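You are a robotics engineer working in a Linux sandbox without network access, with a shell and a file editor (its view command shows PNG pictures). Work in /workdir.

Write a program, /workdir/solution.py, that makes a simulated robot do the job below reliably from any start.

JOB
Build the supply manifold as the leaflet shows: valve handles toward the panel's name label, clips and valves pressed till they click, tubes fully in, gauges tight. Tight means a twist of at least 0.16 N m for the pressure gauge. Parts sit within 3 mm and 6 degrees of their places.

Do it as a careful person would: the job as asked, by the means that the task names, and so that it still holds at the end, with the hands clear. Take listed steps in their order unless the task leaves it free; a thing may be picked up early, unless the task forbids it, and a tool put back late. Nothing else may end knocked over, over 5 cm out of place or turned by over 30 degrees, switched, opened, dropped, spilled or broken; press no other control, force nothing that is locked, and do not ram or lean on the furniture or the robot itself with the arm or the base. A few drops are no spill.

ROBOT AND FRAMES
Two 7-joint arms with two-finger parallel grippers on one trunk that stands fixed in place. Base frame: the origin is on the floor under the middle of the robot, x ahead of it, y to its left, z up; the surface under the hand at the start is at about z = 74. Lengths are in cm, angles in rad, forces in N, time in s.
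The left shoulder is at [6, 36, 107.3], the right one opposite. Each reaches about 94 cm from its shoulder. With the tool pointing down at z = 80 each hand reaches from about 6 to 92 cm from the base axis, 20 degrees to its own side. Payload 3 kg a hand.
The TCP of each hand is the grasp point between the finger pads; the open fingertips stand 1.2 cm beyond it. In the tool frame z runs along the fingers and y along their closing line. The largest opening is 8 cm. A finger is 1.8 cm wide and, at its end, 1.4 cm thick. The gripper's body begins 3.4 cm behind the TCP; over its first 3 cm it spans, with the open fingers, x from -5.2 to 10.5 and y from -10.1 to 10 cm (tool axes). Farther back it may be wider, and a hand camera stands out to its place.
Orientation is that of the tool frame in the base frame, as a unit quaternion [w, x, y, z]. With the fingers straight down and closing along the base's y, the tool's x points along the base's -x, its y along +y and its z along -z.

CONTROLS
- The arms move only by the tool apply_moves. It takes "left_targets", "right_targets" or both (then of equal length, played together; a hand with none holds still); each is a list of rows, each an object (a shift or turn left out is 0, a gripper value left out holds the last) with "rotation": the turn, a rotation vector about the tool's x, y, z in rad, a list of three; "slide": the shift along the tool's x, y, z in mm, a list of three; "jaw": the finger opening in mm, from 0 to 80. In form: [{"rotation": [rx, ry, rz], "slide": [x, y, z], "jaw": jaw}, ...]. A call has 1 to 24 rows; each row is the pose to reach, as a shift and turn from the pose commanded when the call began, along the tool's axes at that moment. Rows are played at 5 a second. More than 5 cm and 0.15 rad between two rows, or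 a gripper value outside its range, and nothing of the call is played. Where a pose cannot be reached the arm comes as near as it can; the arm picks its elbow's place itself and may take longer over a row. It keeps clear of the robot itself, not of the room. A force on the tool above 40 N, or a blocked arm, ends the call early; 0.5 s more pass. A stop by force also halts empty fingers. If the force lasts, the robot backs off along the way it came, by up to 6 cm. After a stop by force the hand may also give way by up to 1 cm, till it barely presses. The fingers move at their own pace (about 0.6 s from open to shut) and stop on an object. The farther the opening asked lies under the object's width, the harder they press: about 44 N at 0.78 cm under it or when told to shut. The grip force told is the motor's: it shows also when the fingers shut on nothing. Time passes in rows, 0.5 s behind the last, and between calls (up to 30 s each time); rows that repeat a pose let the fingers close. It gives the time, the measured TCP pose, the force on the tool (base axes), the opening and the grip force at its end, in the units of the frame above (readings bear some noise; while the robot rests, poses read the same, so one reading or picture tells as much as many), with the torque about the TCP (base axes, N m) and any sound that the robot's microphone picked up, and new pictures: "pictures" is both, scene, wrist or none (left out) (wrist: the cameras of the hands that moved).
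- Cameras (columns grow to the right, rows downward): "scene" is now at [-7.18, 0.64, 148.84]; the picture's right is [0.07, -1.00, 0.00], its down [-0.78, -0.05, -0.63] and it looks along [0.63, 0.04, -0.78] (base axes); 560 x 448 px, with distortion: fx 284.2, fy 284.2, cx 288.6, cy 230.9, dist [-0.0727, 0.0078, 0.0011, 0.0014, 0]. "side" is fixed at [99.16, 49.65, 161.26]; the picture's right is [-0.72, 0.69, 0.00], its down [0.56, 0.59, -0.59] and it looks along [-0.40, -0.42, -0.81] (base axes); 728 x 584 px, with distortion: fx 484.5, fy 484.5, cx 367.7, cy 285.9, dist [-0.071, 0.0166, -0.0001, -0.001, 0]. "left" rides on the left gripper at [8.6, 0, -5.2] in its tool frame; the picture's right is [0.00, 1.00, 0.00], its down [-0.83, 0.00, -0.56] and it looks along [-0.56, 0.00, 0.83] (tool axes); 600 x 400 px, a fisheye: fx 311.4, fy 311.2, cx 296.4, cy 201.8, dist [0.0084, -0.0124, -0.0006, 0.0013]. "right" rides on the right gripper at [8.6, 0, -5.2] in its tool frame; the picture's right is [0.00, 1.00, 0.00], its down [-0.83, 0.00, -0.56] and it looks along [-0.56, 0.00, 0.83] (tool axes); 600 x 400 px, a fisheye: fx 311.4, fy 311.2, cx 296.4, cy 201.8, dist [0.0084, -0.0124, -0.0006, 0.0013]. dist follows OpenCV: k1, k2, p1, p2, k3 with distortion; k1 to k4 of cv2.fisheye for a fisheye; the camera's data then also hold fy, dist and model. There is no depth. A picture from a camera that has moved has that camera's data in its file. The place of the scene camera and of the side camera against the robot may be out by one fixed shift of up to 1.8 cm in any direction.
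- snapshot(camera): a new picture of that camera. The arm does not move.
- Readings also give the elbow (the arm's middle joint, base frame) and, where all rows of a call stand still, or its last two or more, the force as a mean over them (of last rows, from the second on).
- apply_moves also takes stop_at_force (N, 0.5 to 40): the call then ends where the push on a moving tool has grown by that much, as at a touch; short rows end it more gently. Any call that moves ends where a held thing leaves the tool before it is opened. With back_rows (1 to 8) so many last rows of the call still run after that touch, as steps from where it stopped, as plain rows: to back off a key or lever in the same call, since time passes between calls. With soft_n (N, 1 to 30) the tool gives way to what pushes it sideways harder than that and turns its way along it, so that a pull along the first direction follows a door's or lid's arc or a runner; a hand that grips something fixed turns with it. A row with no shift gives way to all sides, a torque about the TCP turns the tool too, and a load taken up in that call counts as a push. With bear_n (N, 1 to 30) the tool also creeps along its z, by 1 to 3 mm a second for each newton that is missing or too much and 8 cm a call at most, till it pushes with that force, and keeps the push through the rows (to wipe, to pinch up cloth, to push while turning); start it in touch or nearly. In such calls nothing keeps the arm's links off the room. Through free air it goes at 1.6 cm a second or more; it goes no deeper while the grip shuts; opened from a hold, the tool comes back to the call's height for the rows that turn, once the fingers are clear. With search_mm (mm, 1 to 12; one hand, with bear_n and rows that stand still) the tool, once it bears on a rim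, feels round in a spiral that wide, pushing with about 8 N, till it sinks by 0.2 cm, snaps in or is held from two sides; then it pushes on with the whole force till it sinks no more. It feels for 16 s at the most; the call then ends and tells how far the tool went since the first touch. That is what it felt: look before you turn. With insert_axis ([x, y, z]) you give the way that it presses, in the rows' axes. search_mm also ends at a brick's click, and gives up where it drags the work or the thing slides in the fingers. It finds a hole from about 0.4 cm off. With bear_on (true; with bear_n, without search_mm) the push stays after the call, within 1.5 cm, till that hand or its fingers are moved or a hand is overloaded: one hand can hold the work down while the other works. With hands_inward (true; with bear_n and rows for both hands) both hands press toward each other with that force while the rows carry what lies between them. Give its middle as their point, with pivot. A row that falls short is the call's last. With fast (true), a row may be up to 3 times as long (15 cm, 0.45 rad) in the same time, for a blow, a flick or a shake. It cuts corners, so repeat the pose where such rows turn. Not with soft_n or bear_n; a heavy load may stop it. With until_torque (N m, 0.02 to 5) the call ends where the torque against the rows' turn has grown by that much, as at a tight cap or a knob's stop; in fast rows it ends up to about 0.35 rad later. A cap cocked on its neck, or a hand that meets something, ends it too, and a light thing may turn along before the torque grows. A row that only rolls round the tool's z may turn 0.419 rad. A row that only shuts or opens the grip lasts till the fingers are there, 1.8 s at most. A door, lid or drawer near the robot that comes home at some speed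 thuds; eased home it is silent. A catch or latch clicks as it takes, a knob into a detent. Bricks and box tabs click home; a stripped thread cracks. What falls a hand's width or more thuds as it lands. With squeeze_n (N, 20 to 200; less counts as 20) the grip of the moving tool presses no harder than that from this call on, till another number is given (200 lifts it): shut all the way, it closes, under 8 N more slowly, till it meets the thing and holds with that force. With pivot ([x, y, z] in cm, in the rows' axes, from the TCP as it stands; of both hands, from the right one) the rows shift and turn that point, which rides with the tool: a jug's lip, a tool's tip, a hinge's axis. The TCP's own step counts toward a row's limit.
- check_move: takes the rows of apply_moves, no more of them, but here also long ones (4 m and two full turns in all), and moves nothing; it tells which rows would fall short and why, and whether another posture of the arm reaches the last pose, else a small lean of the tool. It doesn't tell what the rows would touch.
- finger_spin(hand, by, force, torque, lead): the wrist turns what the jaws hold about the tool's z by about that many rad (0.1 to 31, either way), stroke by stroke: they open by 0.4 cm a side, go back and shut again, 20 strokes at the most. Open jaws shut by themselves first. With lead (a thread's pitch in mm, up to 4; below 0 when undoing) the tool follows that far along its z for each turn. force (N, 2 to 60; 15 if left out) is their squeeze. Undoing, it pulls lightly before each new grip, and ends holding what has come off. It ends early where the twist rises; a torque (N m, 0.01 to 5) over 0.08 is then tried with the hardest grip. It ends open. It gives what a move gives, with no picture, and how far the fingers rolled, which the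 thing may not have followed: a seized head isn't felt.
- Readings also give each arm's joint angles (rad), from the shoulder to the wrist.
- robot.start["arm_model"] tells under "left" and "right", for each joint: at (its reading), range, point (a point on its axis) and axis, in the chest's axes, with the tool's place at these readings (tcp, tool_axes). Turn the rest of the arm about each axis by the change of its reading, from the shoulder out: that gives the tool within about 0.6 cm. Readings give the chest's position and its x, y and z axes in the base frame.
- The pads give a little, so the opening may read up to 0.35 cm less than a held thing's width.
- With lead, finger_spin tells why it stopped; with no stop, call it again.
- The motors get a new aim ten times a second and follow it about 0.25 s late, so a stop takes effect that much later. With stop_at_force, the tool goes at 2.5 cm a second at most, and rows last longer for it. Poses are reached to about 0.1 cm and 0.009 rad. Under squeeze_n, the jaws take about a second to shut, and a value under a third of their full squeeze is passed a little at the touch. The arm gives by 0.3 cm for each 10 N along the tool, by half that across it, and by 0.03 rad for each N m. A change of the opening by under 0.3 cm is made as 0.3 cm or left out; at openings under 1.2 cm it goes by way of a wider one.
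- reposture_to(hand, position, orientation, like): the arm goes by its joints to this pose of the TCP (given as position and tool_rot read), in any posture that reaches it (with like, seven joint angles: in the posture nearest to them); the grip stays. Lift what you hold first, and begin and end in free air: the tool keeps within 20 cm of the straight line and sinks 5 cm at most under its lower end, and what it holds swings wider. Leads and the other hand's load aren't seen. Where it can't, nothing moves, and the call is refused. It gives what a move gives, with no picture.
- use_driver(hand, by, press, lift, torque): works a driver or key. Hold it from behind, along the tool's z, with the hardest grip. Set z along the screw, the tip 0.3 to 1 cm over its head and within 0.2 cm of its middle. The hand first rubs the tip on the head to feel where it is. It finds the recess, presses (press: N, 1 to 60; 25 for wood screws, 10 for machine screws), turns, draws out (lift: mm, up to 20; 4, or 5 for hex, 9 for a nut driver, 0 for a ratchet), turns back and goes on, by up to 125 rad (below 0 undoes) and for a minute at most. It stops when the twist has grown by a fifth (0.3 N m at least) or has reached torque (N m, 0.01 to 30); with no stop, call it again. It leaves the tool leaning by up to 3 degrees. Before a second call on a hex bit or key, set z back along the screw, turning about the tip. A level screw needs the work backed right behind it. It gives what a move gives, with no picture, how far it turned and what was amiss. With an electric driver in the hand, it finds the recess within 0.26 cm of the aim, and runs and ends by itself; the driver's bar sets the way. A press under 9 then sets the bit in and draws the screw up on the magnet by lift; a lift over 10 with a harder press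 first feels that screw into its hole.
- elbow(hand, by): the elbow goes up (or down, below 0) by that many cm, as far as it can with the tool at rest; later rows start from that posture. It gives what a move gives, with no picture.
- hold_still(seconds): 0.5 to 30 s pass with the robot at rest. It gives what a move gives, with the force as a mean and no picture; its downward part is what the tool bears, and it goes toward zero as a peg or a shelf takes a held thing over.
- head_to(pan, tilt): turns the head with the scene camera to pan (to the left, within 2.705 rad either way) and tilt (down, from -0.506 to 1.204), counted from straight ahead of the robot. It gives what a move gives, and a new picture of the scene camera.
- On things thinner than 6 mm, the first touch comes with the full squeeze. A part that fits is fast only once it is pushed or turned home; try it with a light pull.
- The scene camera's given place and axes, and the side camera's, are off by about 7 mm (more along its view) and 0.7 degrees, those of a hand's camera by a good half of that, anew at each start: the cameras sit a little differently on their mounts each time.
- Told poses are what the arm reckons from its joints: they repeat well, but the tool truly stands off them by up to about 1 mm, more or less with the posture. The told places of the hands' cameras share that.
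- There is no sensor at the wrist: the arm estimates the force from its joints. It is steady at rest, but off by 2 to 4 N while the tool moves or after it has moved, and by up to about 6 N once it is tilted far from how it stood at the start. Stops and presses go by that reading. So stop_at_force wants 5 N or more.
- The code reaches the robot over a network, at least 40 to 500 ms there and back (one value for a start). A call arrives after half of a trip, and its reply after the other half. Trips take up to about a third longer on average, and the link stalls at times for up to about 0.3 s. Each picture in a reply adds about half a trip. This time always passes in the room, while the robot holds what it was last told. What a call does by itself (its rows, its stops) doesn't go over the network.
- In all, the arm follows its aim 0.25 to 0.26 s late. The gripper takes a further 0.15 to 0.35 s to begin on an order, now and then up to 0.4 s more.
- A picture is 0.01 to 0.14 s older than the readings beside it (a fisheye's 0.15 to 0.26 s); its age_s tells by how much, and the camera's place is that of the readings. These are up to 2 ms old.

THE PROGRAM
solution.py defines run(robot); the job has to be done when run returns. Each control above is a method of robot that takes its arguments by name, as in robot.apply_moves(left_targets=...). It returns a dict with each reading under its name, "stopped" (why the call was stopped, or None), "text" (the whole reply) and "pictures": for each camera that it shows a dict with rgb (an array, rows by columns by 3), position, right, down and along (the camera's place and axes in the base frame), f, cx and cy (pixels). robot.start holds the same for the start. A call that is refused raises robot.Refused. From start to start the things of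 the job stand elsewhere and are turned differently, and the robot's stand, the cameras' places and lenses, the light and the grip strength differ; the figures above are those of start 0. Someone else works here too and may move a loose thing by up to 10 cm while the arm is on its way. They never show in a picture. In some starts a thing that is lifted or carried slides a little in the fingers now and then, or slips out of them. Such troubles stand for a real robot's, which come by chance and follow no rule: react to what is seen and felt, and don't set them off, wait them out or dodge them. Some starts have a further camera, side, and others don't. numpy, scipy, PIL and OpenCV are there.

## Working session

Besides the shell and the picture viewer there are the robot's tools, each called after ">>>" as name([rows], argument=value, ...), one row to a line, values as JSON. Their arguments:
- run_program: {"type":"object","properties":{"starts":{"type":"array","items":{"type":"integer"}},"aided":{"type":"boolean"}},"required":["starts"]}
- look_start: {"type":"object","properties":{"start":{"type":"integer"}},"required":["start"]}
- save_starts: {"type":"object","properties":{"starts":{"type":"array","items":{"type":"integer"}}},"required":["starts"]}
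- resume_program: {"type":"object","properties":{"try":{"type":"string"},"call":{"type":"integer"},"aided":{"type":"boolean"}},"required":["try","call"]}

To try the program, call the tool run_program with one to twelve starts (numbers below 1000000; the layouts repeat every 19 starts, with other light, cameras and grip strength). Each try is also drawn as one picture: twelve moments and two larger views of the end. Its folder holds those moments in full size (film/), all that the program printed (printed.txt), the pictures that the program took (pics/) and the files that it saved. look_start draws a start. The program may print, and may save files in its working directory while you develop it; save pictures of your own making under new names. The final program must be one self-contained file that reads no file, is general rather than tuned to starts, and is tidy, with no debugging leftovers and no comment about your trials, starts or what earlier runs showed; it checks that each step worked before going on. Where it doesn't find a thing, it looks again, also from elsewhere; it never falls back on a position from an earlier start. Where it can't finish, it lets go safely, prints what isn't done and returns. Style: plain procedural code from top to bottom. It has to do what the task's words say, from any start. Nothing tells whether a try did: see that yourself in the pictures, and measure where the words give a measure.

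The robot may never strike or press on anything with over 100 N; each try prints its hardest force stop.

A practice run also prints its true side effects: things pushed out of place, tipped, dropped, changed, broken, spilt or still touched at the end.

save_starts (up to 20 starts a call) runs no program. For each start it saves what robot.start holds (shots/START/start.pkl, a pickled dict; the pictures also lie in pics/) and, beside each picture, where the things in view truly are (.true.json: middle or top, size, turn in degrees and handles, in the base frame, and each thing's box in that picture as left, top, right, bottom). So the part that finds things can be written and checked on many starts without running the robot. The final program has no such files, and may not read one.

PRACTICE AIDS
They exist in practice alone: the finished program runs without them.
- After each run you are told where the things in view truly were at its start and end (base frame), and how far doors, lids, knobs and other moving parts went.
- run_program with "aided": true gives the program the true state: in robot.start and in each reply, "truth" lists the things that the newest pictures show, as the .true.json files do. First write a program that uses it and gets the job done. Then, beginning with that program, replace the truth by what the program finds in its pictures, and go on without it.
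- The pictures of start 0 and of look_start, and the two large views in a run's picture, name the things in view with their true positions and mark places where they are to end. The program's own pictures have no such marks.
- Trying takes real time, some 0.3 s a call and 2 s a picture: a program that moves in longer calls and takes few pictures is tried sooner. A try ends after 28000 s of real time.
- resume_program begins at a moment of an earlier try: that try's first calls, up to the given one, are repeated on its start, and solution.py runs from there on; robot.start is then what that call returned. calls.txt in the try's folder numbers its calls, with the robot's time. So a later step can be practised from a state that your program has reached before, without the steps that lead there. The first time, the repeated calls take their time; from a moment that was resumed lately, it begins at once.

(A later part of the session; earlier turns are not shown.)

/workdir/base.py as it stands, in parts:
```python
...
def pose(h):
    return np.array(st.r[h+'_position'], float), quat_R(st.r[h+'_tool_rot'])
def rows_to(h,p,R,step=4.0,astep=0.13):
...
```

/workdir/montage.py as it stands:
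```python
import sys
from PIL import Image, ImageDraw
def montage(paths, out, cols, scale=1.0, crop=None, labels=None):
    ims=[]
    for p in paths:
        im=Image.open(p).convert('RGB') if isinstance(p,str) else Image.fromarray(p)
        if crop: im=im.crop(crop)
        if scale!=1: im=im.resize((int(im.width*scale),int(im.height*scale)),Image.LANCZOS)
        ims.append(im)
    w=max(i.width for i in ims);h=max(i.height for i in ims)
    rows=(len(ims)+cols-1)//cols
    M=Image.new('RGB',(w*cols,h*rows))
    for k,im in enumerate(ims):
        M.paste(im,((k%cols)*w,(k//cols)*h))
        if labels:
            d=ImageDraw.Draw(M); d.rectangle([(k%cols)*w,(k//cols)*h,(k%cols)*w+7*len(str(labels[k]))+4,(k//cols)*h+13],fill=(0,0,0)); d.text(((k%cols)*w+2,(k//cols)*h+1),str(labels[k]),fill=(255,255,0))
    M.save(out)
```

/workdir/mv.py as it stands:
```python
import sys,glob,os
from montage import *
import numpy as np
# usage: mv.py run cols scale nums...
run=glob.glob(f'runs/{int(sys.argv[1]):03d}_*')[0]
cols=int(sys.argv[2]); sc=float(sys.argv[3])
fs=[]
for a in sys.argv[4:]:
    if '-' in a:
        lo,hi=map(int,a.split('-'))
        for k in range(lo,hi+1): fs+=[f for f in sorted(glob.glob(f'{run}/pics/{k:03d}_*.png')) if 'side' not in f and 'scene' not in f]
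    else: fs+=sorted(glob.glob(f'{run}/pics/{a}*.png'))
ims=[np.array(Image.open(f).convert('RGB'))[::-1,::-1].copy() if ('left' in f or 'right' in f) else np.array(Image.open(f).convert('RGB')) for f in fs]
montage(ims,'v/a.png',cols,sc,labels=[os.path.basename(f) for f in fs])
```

View /workdir/v/a.png

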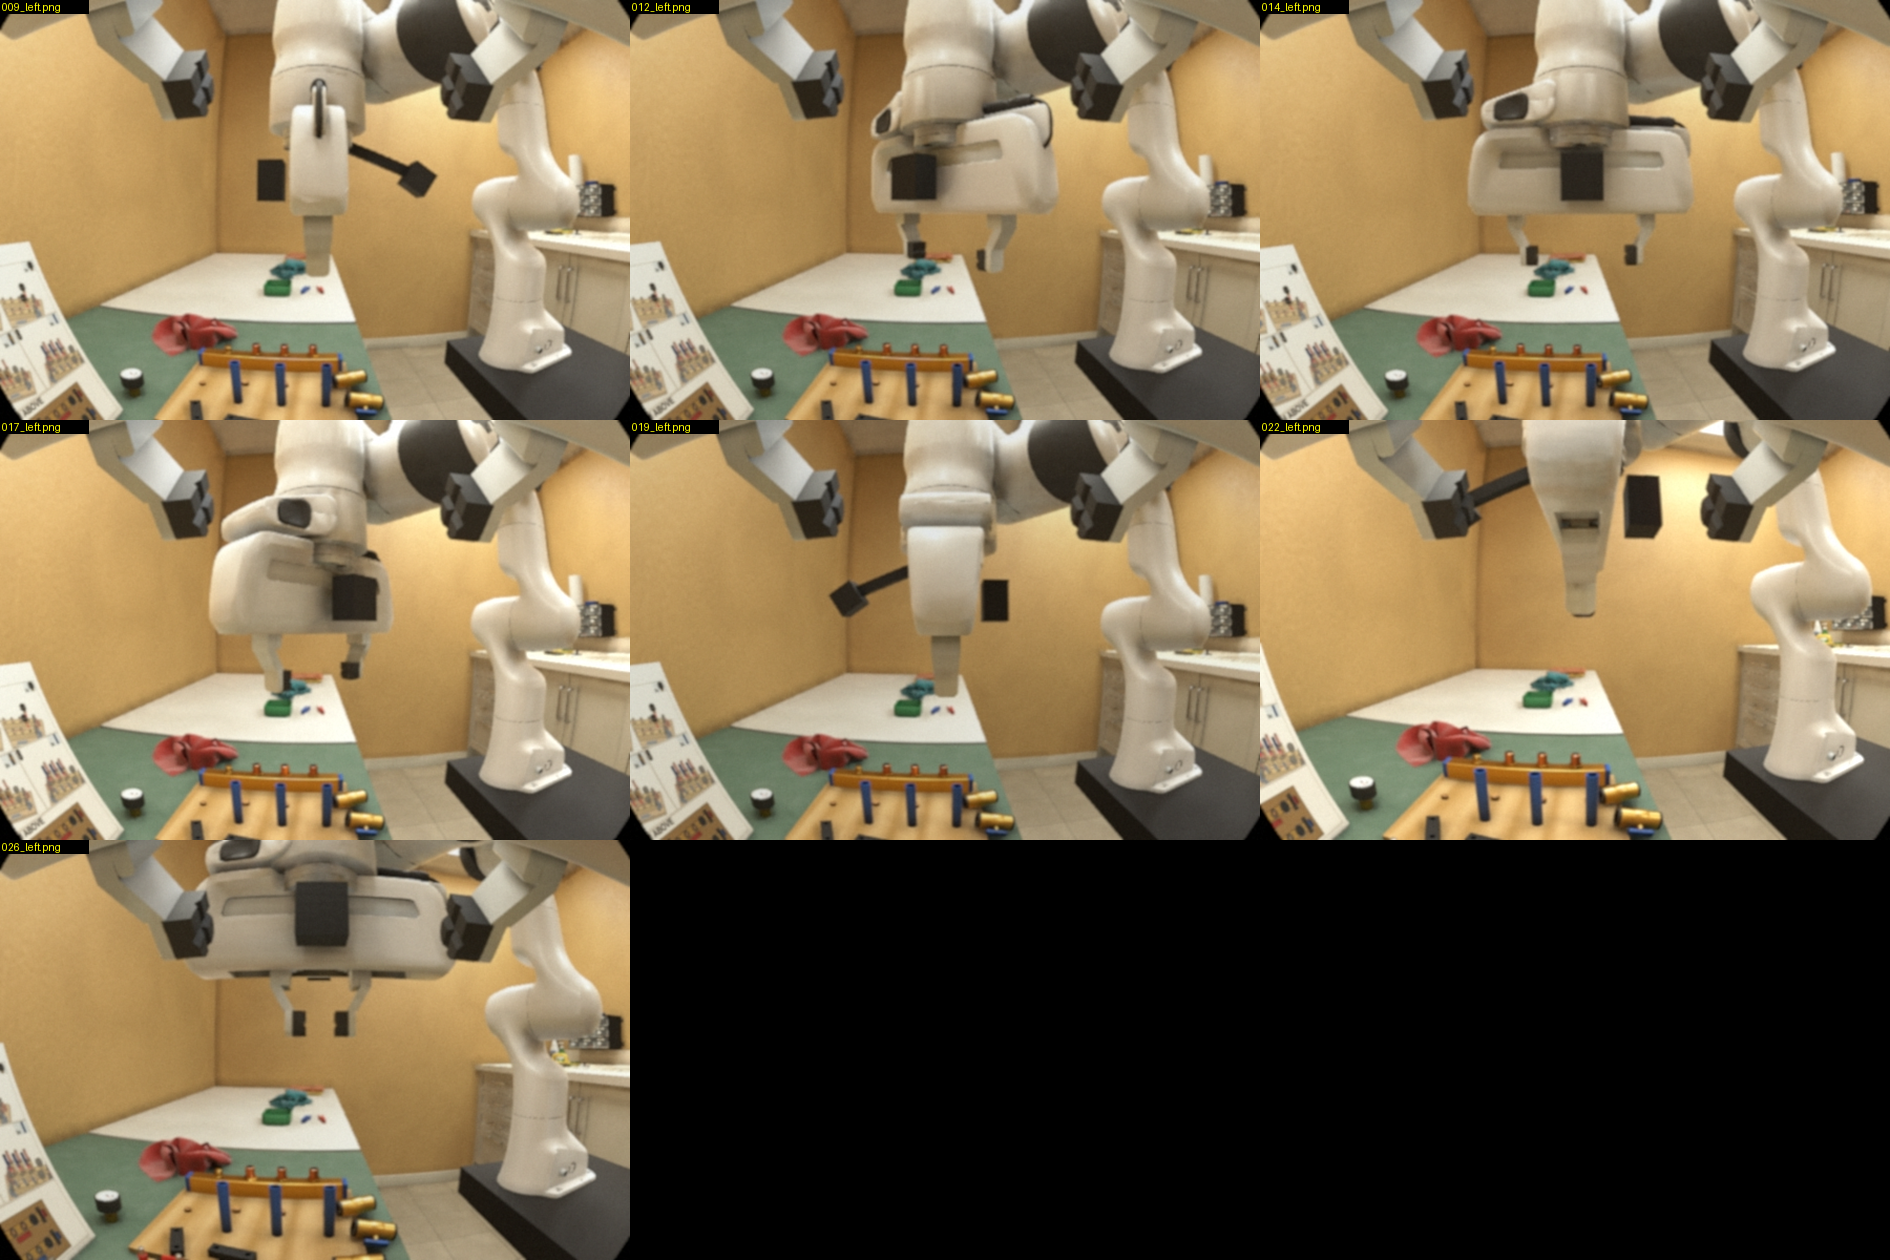

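```bash
cd /workdir; cat > dev.py <<'EOF'
import json,glob,os,pickle
import numpy as np, cv2
from PIL import Image
from scipy.spatial.transform import Rotation as Rot
from montage import montage
def rundir(n): return sorted(glob.glob(f'/workdir/runs/{n:03d}_*'))[0]
def load(path):
    d=json.load(open(path[:-4]+'.json'))
    for k in ('position','right','down','along','dist'): d[k]=np.array(d[k],float)
    d['rgb']=np.array(Image.open(path).convert('RGB'))
    d['path']=path
    return d
def lp(n,name): return load(glob.glob(f'{rundir(n)}/pics/{name}*.png')[0])
def proj(c,P):
    R=np.array([c['right'],c['down'],c['along']])
    Q=(np.asarray(P,float)-c['position'])@R.T
    x,y,z=Q[...,0],Q[...,1],Q[...,2]
    k=c['dist']
    if c['model']=='fisheye':
        r=np.hypot(x,y)+1e-12; t=np.arctan2(r,z); t2=t*t
        s=t*(1+t2*(k[0]+t2*(k[1]+t2*(k[2]+t2*k[3]))))/r
        return np.stack([c['cx']+c['f']*s*x,c['cy']+c['fy']*s*y],-1)
    x=x/z;y=y/z;r2=x*x+y*y
    s=1+r2*(k[0]+r2*(k[1]+r2*k[4]))
    return np.stack([c['cx']+c['f']*(x*s+2*k[2]*x*y+k[3]*(r2+2*x*x)),c['cy']+c['fy']*(y*s+k[2]*(r2+2*y*y)+2*k[3]*x*y)],-1)
def rectify(c,o,ex,ey,xr,yr,ppc=30,grid=1,pr=proj):
    o,ex,ey=map(lambda v:np.array(v,float),(o,ex,ey))
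    xs=np.arange(xr[0],xr[1],1/ppc);ys=np.arange(yr[1],yr[0],-1/ppc)
    P=o+xs[None,:,None]*ex+ys[:,None,None]*ey
    uv=pr(c,P).astype(np.float32)
    im=cv2.remap(c['rgb'],uv[...,0],uv[...,1],cv2.INTER_CUBIC)
    if grid:
        ov=im.copy()
        for x in np.arange(np.ceil(xr[0]/grid)*grid,xr[1],grid):
            u=int(round((x-xr[0])*ppc)); cv2.line(ov,(u,0),(u,im.shape[0]),(0,255,255) if x%5 else (255,0,255),1)
        for y in np.arange(np.ceil(yr[0]/grid)*grid,yr[1],grid):
            v=int(round((yr[1]-y)*ppc)); cv2.line(ov,(0,v),(im.shape[1],v),(0,255,255) if y%5 else (255,0,255),1)
        im=cv2.addWeighted(im,0.7,ov,0.3,0)
        for x in np.arange(np.ceil(xr[0]/grid)*grid,xr[1],grid*(2 if ppc*grid<30 else 1)):
            cv2.putText(im,f'{x:g}',(int((x-xr[0])*ppc)-6,12),0,0.4,(255,255,0),1)
        for y in np.arange(np.ceil(yr[0]/grid)*grid,yr[1],grid*(2 if ppc*grid<30 else 1)):
            cv2.putText(im,f'{y:g}',(2,int((yr[1]-y)*ppc)+4),0,0.4,(255,255,0),1)
    return im
EOF
python3 - <<'EOF'
from dev import *
ims=[rectify(lp(5,'009'),[48,-8,102],[-1,0,0],[0,0,1],(-11,13),(-3,22),28),
rectify(lp(5,'014'),[48,-8,102],[-1,0,0],[0,0,1],(-12,12),(-3,22),28),
rectify(lp(5,'034'),[48,-8,102],[-1,0,0],[0,0,1],(-12,12),(-3,22),28),
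rectify(lp(5,'032'),[48,-8,102],[-1,0,0],[0,0,1],(-5,5),(-3,7),67,0.5),
rectify(lp(5,'022'),[48,-6.5,102],[-1,0,0],[0,0,1],(-5,5),(-3,7),67,0.5),
rectify(lp(5,'040'),[48,-8,108],[-1,0,0],[0,0,1],(-12,12),(-12,13),28),
]
montage(ims,'v/a.png',3)
EOF
```

```text
(no output)
```

View /workdir/v/a.png

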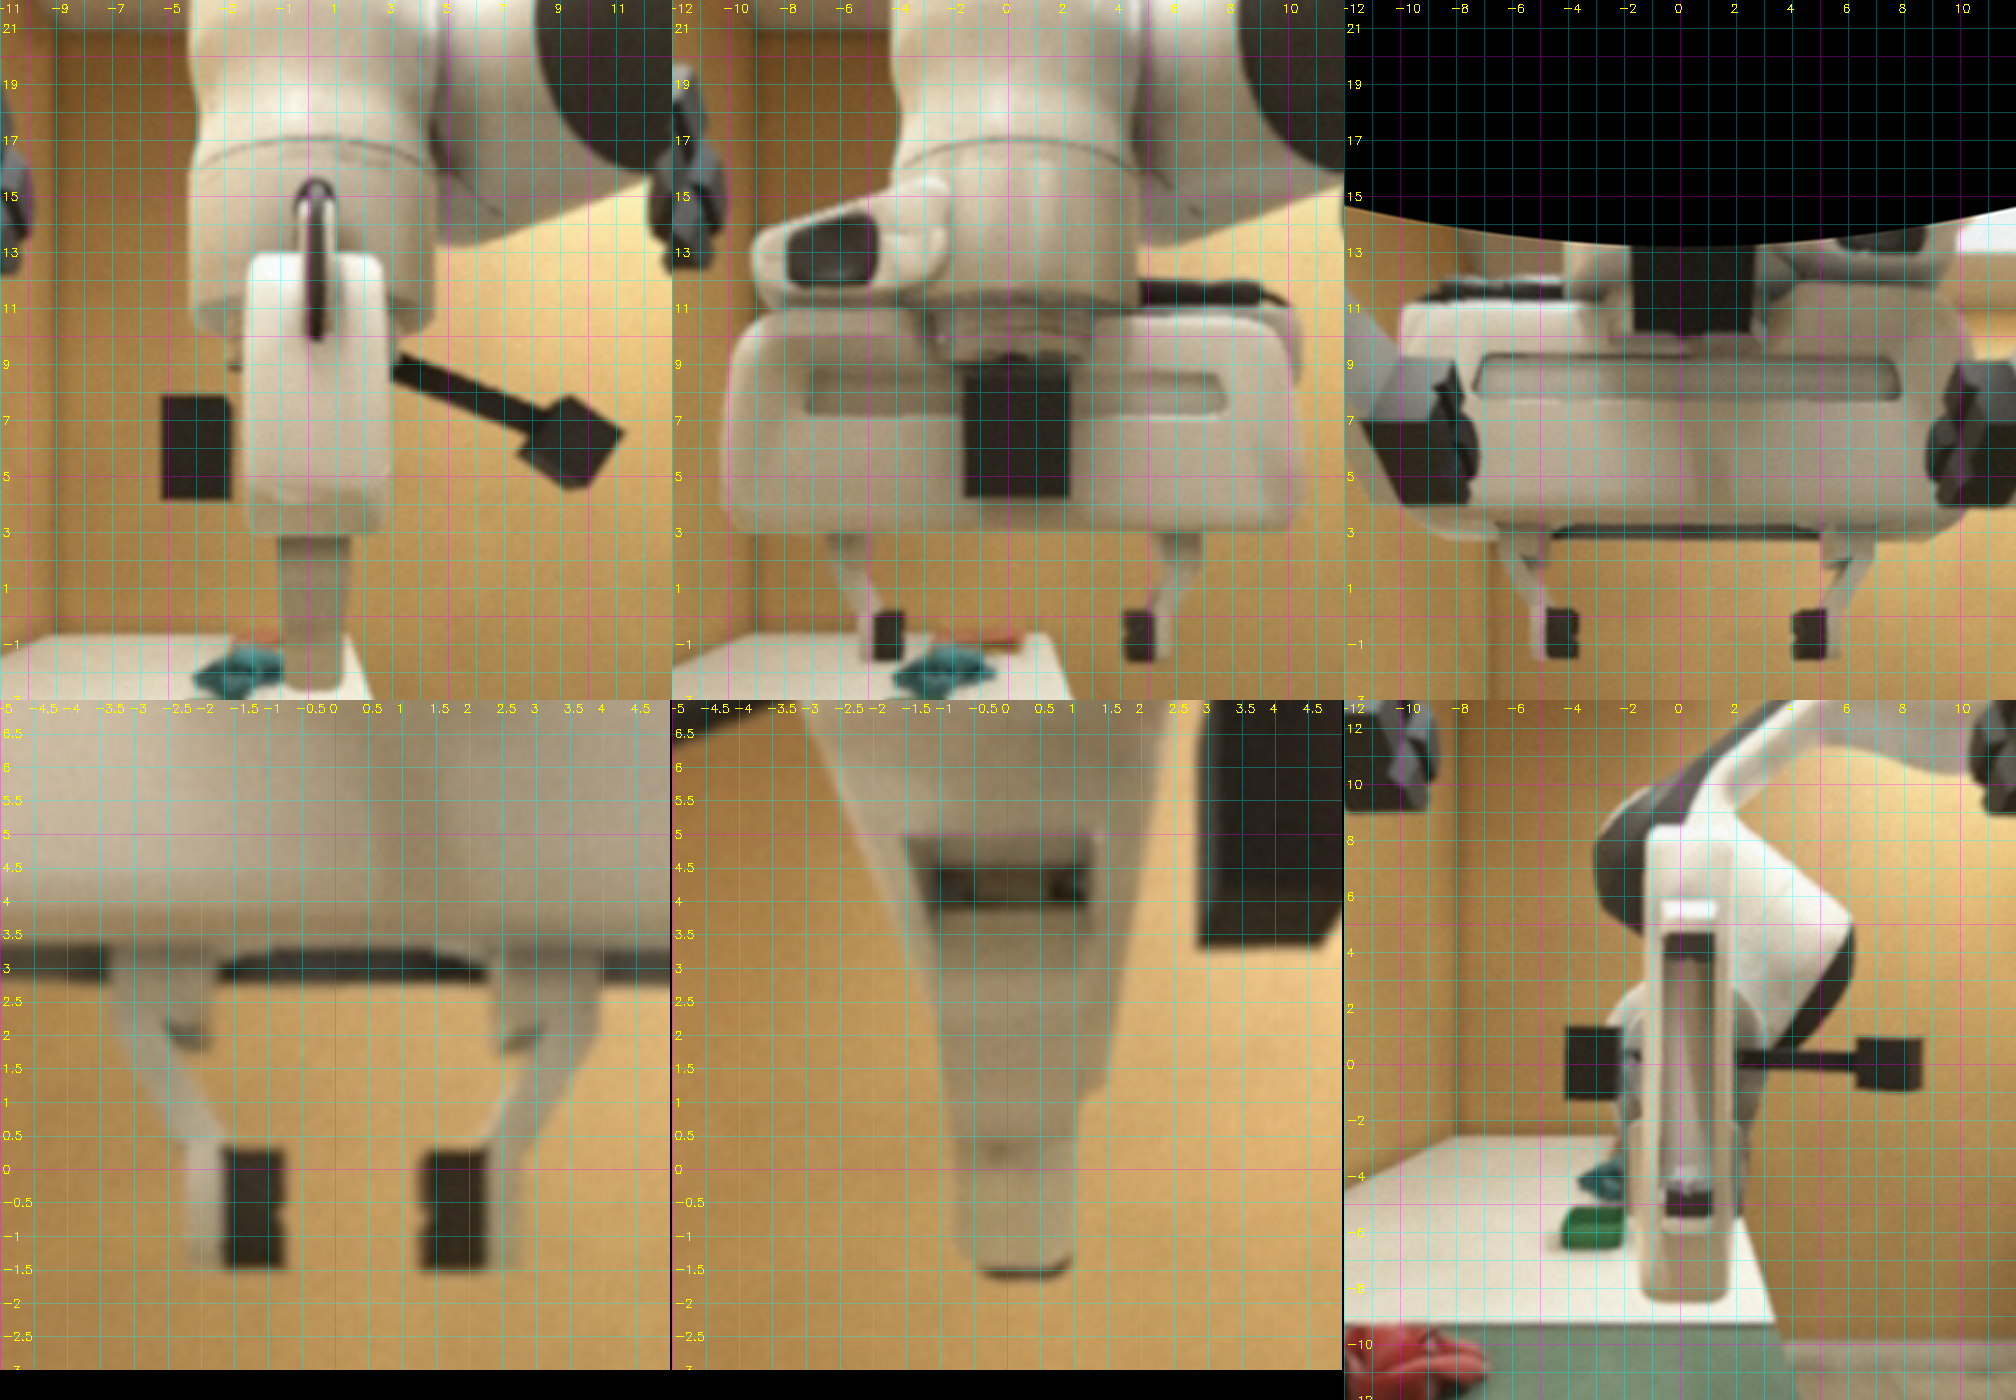

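```bash
cd /workdir
cat > kin_test.py <<'EOF'
import pickle,numpy as np
from scipy.spatial.transform import Rotation as Rot
L=pickle.load(open('runs/005_start3/log.pkl','rb'))
s=L[0][1]
def fk(h,q):
    m=s['arm_model'][h]
    R=np.eye(3);t=np.array([0,0,107.3]);ax=[];pt=[]
    for a,p,d in zip(np.array(m['axis']),np.array(m['point']),q-np.array(m['at'])):
        a=a/np.linalg.norm(a)
        ax.append(R@a);pt.append(R@p+t)
        Q=Rot.from_rotvec(a*d).as_matrix()
        t=t+R@(p-Q@p);R=R@Q
    P=R@np.array(m['tcp'])+t
    ax=np.array(ax);pt=np.array(pt)
    return P,R@np.array(m['tool_axes']).T,np.vstack([np.cross(ax,P-pt).T,ax.T]),pt
def qR(q): return Rot.from_quat([q[1],q[2],q[3],q[0]]).as_matrix()
np.set_printoptions(precision=2,suppress=True,linewidth=200)
prev=s
for h,r in L[1:]:
    q=np.array(r[h+'_joint angles']);q0=np.array(prev[h+'_joint angles'])
    P,R,J,pt=fk(h,q)
    P0,R0,_,_=fk(h,q0)
    rv=Rot.from_matrix(R0.T@R).as_rotvec()
    qq=q0.copy()
    for i in range(1,41):
        Pt=P0+(P-P0)*i/40;Rt=R0@Rot.from_rotvec(rv*i/40).as_matrix()
        for _ in range(2):
            p,Rr,J,_=fk(h,qq)
            qq+=np.linalg.pinv(J)@np.r_[Pt-p,Rot.from_matrix(Rt@Rr.T).as_rotvec()]
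    if np.abs(q-q0).max()>0.1: print(h[0],P-r[h+'_position'],round(np.linalg.norm(Rot.from_matrix(R.T@qR(r[h+'_tool_rot'])).as_rotvec()),4),q,'pinv err',qq-q,pt[3])
    prev=r
for h in ('left','right'):
    P,R,J,pt=fk(h,np.zeros(7)); print(h,P,R,pt,J[3:].T,s['arm_model'][h]['range'],sep='\n')
EOF
python3 kin_test.py
```

```text
r [-0.07  0.07 -0.08] 0.0015 [ 0.34 -0.07  0.25  2.29  0.02  0.92  0.58] pinv err [ 0.  0. -0.  0. -0. -0.  0.] [ 10.76 -32.16 139.38]
l [-0.01  0.01 -0.03] 0.003 [ 0.14 -0.23 -0.22  2.53  1.03  1.2  -2.23] pinv err [ 0. -0. -0.  0. -0. -0.  0.] [  7.04  37.64 139.9 ]
l [0.01 0.01 0.04] 0.0017 [ 0.29 -0.29 -0.03  2.47  1.16  1.05 -1.99] pinv err [-0.  0.  0. -0.  0.  0. -0.] [  5.03  36.53 139.94]
r [-0.05  0.08 -0.02] 0.0019 [ 0.36 -0.07  0.23  2.29  0.02  0.92 -0.21] pinv err [ 0.  0. -0.  0. -0. -0.  0.] [ 10.9  -32.17 139.36]
r [ 0.04 -0.04 -0.02] 0.0004 [ 0.38 -0.07  0.2   2.29  0.02  0.92 -1.  ] pinv err [ 0.  0. -0.  0. -0. -0.  0.] [ 10.86 -32.25 139.38]
r [-0.08  0.04 -0.01] 0.0021 [ 0.41 -0.07  0.18  2.29  0.02  0.92 -1.78] pinv err [ 0.  0. -0.  0. -0. -0.  0.] [ 10.82 -32.31 139.39]
r [ 0.02 -0.02 -0.03] 0.0009 [ 0.43 -0.07  0.16  2.29  0.01  0.92 -2.53] pinv err [ 0.  0. -0.  0. -0. -0.  0.] [ 10.96 -32.31 139.37]
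l [-0.    0.06 -0.01] 0.0009 [ 0.39 -0.1   0.07  2.43  1.38  0.86 -2.11] pinv err [ 0.  0. -0.  0. -0. -0.  0.] [ 10.27  33.6  139.59]
l [-0.02 -0.01 -0.03] 0.0024 [ 0.3  -0.19 -0.02  2.51  1.25  0.98 -2.15] pinv err [ 0. -0. -0.  0. -0. -0.  0.] [  8.15  35.54 139.89]
r [-0.03 -0.02 -0.04] 0.0031 [ 0.38 -0.07  0.21  2.29  0.02  0.92 -1.  ] pinv err [ 0.  0. -0.  0. -0. -0.  0.] [ 10.86 -32.23 139.38]
l [-0.02 -0.06  0.1 ] 0.0037 [ 0.27 -0.2  -0.05  2.52  1.22  1.02 -2.16] pinv err [ 0. -0. -0.  0. -0. -0.  0.] [  7.87  35.93 139.91]
r [-0.01 -0.02 -0.04] 0.001 [ 0.32 -0.07  0.27  2.29  0.02  0.92  0.58] pinv err [ 0.  0. -0.  0. -0. -0.  0.] [ 10.76 -32.14 139.38]
r [ 0.    0.02 -0.01] 0.0011 [-0.97 -0.71  1.41  2.24  0.77  1.17  1.6 ] pinv err [ 1.24  0.64 -1.1   0.05 -0.74 -0.25  0.54] [  1.67 -15.27 132.16]
l [-0.01  0.04 -0.04] 0.0029 [ 0.38 -0.1   0.08  2.43  1.37  0.86 -2.1 ] pinv err [ 0.  0. -0.  0. -0. -0.  0.] [ 10.32  33.54 139.58]
l [ 0.01 -0.06 -0.02] 0.0036 [ 0.19 -0.38 -0.14  2.42  0.99  1.25 -1.94] pinv err [-0.  0.  0. -0.  0.  0. -0.] [  2.14  37.91 139.68]
r [ 0.02 -0.08 -0.01] 0.0017 [-0.83 -0.35  1.36  2.27  0.42  0.99  0.28] pinv err [ 0.  0. -0.  0. -0. -0.  0.] [  5.69 -23.67 137.54]
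r [ 0.01 -0.01 -0.01] 0.0028 [-0.41 -0.07  0.6   2.51  1.74  1.48 -0.89] pinv err [-0.06 -0.    0.05  0.    0.    0.    0.  ] [ 11.96 -33.48 139.31]
l [-0.02  0.03 -0.  ] 0.0016 [ 0.32 -0.3   0.03  2.4   1.16  1.02 -1.87] pinv err [-0.01 -0.    0.   -0.    0.    0.   -0.  ] [  4.37  36.27 139.92]
l [-0.03  0.01 -0.03] 0.0019 [ 1.86 -1.72 -1.68  2.63 -0.88  0.16 -3.65] pinv err [-1.51  1.59  1.57 -0.06  2.7   1.16 -1.61] [ 22.65  63.52 101.62]
l [-0.04  0.01  0.02] 0.0009 [ 2.08 -1.71 -1.7   2.52 -1.07  0.07 -3.66] pinv err [ 0.    0.03  0.    0.01  0.07 -0.02 -0.05] [ 28.27  59.29 101.99]
l [ 0.01  0.04 -0.01] 0.0032 [ 2.23 -1.72 -1.69  2.4  -1.2   0.06 -3.65] pinv err [ 0.    0.04 -0.    0.01  0.08 -0.03 -0.06] [ 31.55  55.5  101.49]
left
[ -2.81  36.   198.01]
[[ 1.  0.  0.]
 [-0.  1. -0.]
 [-0.  0.  1.]]
[[  6.    36.   107.3 ]
 [  6.    36.   107.3 ]
 [  5.99  36.   138.9 ]
 [ 14.24  36.   138.9 ]
 [  6.    36.   177.31]
 [  6.    36.   177.31]
 [ -2.8   36.   188.01]]
[[ 0.  0. -1.]
 [ 0.  1.  0.]
 [ 0. -0. -1.]
 [ 0.  1.  0.]
 [ 0.  0. -1.]
 [ 0.  1.  0.]
 [-0.  0. -1.]]
[[-2.86234, 2.86234], [-1.72788, 1.72788], [-2.86234, 2.86234], [0.10472, 3.03687], [-2.86234, 2.86234], [-0.57596, 3.12414], [-3.64774, 2.07694]]
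right
[ -2.78 -35.99 198.01]
[[ 1.  0. -0.]
 [-0.  1.  0.]
 [ 0. -0.  1.]]
[[  6.   -36.   107.3 ]
 [  6.   -36.   107.3 ]
 [  6.   -36.   138.9 ]
 [ 14.25 -36.   138.9 ]
 [  6.01 -35.99 177.31]
 [  6.01 -35.99 177.31]
 [ -2.79 -36.   188.01]]
[[ 0.  0.  1.]
 [-0.  1.  0.]
 [-0. -0.  1.]
 [-0.  1. -0.]
 [-0.  0.  1.]
 [-0.  1. -0.]
 [-0.  0.  1.]]
[[-2.86234, 2.86234], [-1.72788, 1.72788], [-2.86234, 2.86234], [0.10472, 3.03687], [-2.86234, 2.86234], [-0.57596, 3.12414], [-3.64774, 2.07694]]
```

>>> save_starts(starts=[19,20,21,22,38,41,57,1003])

```text
shots/19: start.pkl, pics/000_scene.true.json, pics/000_right.true.json, pics/000_left.true.json, pics/000_side.true.json
shots/20: start.pkl, pics/000_scene.true.json, pics/000_right.true.json, pics/000_left.true.json, pics/000_side.true.json
shots/21: start.pkl, pics/000_scene.true.json, pics/000_right.true.json, pics/000_left.true.json, pics/000_side.true.json
shots/22: start.pkl, pics/000_scene.true.json, pics/000_right.true.json, pics/000_left.true.json, pics/000_side.true.json
shots/38: start.pkl, pics/000_scene.true.json, pics/000_right.true.json, pics/000_left.true.json, pics/000_side.true.json
shots/41: start.pkl, pics/000_scene.true.json, pics/000_right.true.json, pics/000_left.true.json, pics/000_side.true.json
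shots/57: start.pkl, pics/000_scene.true.json, pics/000_right.true.json, pics/000_left.true.json, pics/000_side.true.json
shots/1003: start.pkl, pics/000_scene.true.json, pics/000_right.true.json, pics/000_left.true.json, pics/000_side.true.json
```

```bash
cd /workdir; python3 - <<'EOF'
import json,os,pickle
for i in (0,19,38,57,3,22,41,15,1003):
    seen={}
    for c in ['scene','side','left','right']:
        f=f'/workdir/shots/{i}/pics/000_{c}.true.json'
        if os.path.exists(f):
          for t in json.load(open(f))['things']:
            seen[(t['name'],tuple(t['centre']))]=t
    s=f'{i}: '
    for k in sorted(seen):
        t=seen[k]
        if 'tube' in t['name'] and t['tilt']==0: continue
        n=''.join(w[0] for w in t['name'].split())
        s+=f"{n}({t['centre'][0]:.1f},{t['centre'][1]:.1f},y{t['yaw']:.0f},t{t['tilt']}) "
    d=pickle.load(open(f'shots/{i}/start.pkl','rb'))
    print(s[:200],d['left_position'],{c:(p['f'],p['rgb'].shape[:2],p['model']) for c,p in d['pictures'].items() if c in('left',)})
for i in range(19):
    d=pickle.load(open(f'shots/{i}/start.pkl','rb'))
    p=d['pictures']['left']
    print(i,d['left_position'],d['right_position'],p['f'],p['cx'],p['cy'],p['rgb'].shape,p['model'],d['pictures']['scene']['f'],d['pictures']['scene']['rgb'].shape,list(d['pictures']))
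EOF
```

```text
0: beh(57.0,-41.8,y0,t0) bhv(40.3,-20.0,y150,t90) bc(64.7,23.7,y-170,t0) bc(73.4,23.9,y155,t16) mp(55.8,-1.1,y20,t0) pg(48.7,21.0,y-16,t0) reh(67.4,47.7,y-3,t90) rhv(46.9,42.5,y-149,t90) rhv(65.5,31.5 [57.4, 22.24, 104.73] {'left': (311.4, (400, 600), 'fisheye')}
19: beh(57.0,-41.8,y0,t0) bhv(40.3,-20.0,y150,t90) bc(64.7,23.7,y-170,t0) bc(73.4,23.9,y155,t16) mp(55.8,-1.1,y20,t0) pg(48.7,21.0,y-16,t0) reh(67.4,47.7,y-3,t90) rhv(46.9,42.5,y-149,t90) rhv(65.5,31. [52.3, 21.23, 102.4] {'left': (311.4, (400, 600), 'fisheye')}
38: beh(57.0,-41.8,y0,t0) bhv(40.3,-20.0,y150,t90) bc(64.7,23.7,y-170,t0) bc(73.4,23.9,y155,t16) mp(55.8,-1.1,y20,t0) pg(48.7,21.0,y-16,t0) reh(67.4,47.7,y-2,t90) rhv(46.9,42.5,y-149,t90) rhv(65.4,31. [52.93, 11.3, 108.16] {'left': (311.4, (400, 600), 'fisheye')}
57: beh(57.0,-41.8,y0,t0) bhv(40.3,-20.0,y150,t90) bc(64.7,23.7,y-170,t0) bc(73.4,23.9,y155,t16) mp(55.8,-1.1,y20,t0) pg(48.7,21.0,y-16,t0) reh(67.4,47.7,y-2,t90) rhv(46.9,42.5,y-149,t90) rhv(65.4,31. [53.29, 22.1, 108.27] {'left': (311.4, (400, 600), 'fisheye')}
3: beh(57.0,-36.8,y0,t0) bhv(42.4,-30.8,y-72,t90) bc(46.5,26.0,y144,t15) bc(68.5,30.1,y120,t0) mp(58.1,3.0,y-90,t0) pg(71.7,38.1,y85,t0) reh(59.7,47.3,y8,t0) rhv(40.7,34.7,y16,t90) rhv(53.0,40.2,y-94, [64.05, 25.76, 104.55] {'left': (311.4, (400, 600), 'fisheye')}
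22: beh(57.0,-36.8,y0,t0) bhv(42.4,-30.8,y-72,t90) bc(46.5,26.0,y144,t15) bc(68.5,30.1,y120,t0) mp(58.2,2.9,y-90,t0) pg(71.7,38.0,y85,t0) reh(59.7,47.2,y8,t0) rhv(40.7,34.7,y15,t90) rhv(53.0,40.2,y-94 [57.88, 24.36, 100.28] {'left': (311.4, (400, 600), 'fisheye')}
41: beh(57.0,-36.8,y0,t0) bhv(42.4,-30.8,y-72,t90) bc(46.5,26.0,y144,t15) bc(68.5,30.1,y120,t0) mp(58.2,2.9,y-90,t0) pg(71.7,38.0,y85,t0) reh(59.7,47.2,y8,t0) rhv(40.7,34.7,y15,t90) rhv(53.0,40.2,y-94 [62.12, 26.67, 101.0] {'left': (311.4, (400, 600), 'fisheye')}
15: beh(52.6,-48.4,y1,t0) bhv(36.8,-41.6,y-4,t90) bc(45.7,19.5,y-145,t0) bc(60.9,28.3,y1,t0) mp(51.2,-13.2,y175,t0) pg(63.4,19.0,y12,t0) reh(53.3,36.9,y-9,t0) rhv(37.4,21.5,y-160,t90) rhv(39.6,32.5,y- [60.05, 4.65, 104.89] {'left': (311.4, (400, 600), 'fisheye')}
1003: beh(52.6,-48.4,y1,t0) bhv(36.8,-41.6,y-4,t90) bc(45.7,19.5,y-145,t0) bc(60.9,28.3,y1,t0) mp(51.2,-13.2,y175,t0) pg(63.4,19.0,y12,t0) reh(53.3,36.9,y-9,t0) rhv(37.4,21.5,y-160,t90) rhv(39.6,32.5, [52.45, 10.0, 101.0] {'left': (311.4, (400, 600), 'fisheye')}
0 [57.4, 22.24, 104.73] [62.49, -29.63, 105.07] 311.4 296.4 201.8 (400, 600, 3) fisheye 284.2 (448, 560, 3) ['scene', 'right', 'left', 'side']
1 [57.48, 15.47, 100.51] [46.36, -24.1, 98.86] 311.4 296.4 201.8 (400, 600, 3) fisheye 324.7 (448, 560, 3) ['scene', 'right', 'left', 'side']
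2 [40.52, 6.6, 107.97] [53.56, -31.11, 104.18] 311.4 296.4 201.8 (400, 600, 3) fisheye 309.9 (448, 560, 3) ['scene', 'right', 'left', 'side']
3 [64.05, 25.76, 104.55] [55.41, -22.87, 100.19] 311.4 296.4 201.8 (400, 600, 3) fisheye 269.0 (448, 560, 3) ['scene', 'right', 'left', 'side']
4 [48.94, 23.82, 105.11] [53.18, -22.91, 109.07] 311.4 296.4 201.8 (400, 600, 3) fisheye 291.7 (448, 560, 3) ['scene', 'right', 'left', 'side']
5 [57.46, 31.43, 98.94] [65.43, -24.5, 102.1] 311.4 296.4 201.8 (400, 600, 3) fisheye 294.8 (448, 560, 3) ['scene', 'right', 'left', 'side']
6 [55.21, 34.62, 102.73] [64.0, -21.03, 104.57] 311.4 296.4 201.8 (400, 600, 3) fisheye 257.4 (448, 560, 3) ['scene', 'right', 'left', 'side']
7 [40.64, 5.74, 106.04] [54.47, -43.35, 107.28] 311.4 296.4 201.8 (400, 600, 3) fisheye 326.1 (448, 560, 3) ['scene', 'right', 'left', 'side']
8 [51.42, 9.46, 105.64] [44.01, -29.28, 108.39] 311.4 296.4 201.8 (400, 600, 3) fisheye 303.9 (448, 560, 3) ['scene', 'right', 'left', 'side']
9 [40.78, 4.64, 105.98] [53.98, -38.83, 108.06] 311.4 296.4 201.8 (400, 600, 3) fisheye 283.0 (448, 560, 3) ['scene', 'right', 'left', 'side']
10 [56.39, 15.32, 102.79] [48.65, -30.53, 99.69] 311.4 296.4 201.8 (400, 600, 3) fisheye 279.0 (448, 560, 3) ['scene', 'right', 'left', 'side']
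11 [50.76, 20.31, 105.6] [47.14, -26.48, 103.26] 311.4 296.4 201.8 (400, 600, 3) fisheye 259.1 (448, 560, 3) ['scene', 'right', 'left', 'side']
12 [61.0, 32.67, 102.6] [47.76, -23.03, 105.56] 311.4 296.4 201.8 (400, 600, 3) fisheye 321.3 (448, 560, 3) ['scene', 'right', 'left', 'side']
13 [59.38, 23.26, 102.43] [51.52, -18.75, 107.98] 311.4 296.4 201.8 (400, 600, 3) fisheye 327.7 (448, 560, 3) ['scene', 'right', 'left', 'side']
14 [48.31, 3.82, 101.88] [38.25, -37.22, 109.0] 311.4 296.4 201.8 (400, 600, 3) fisheye 328.8 (448, 560, 3) ['scene', 'right', 'left', 'side']
15 [60.05, 4.65, 104.89] [47.54, -37.17, 100.93] 311.4 296.4 201.8 (400, 600, 3) fisheye 300.9 (448, 560, 3) ['scene', 'right', 'left', 'side']
16 [56.76, 33.46, 101.31] [57.82, -15.66, 106.22] 311.4 296.4 201.8 (400, 600, 3) fisheye 270.0 (448, 560, 3) ['scene', 'right', 'left', 'side']
17 [52.69, 24.27, 103.04] [60.01, -29.56, 98.59] 311.4 296.4 201.8 (400, 600, 3) fisheye 260.1 (448, 560, 3) ['scene', 'right', 'left', 'side']
18 [64.08, 23.26, 99.87] [57.95, -24.49, 101.52] 311.4 296.4 201.8 (400, 600, 3) fisheye 271.1 (448, 560, 3) ['scene', 'right', 'left', 'side']
```

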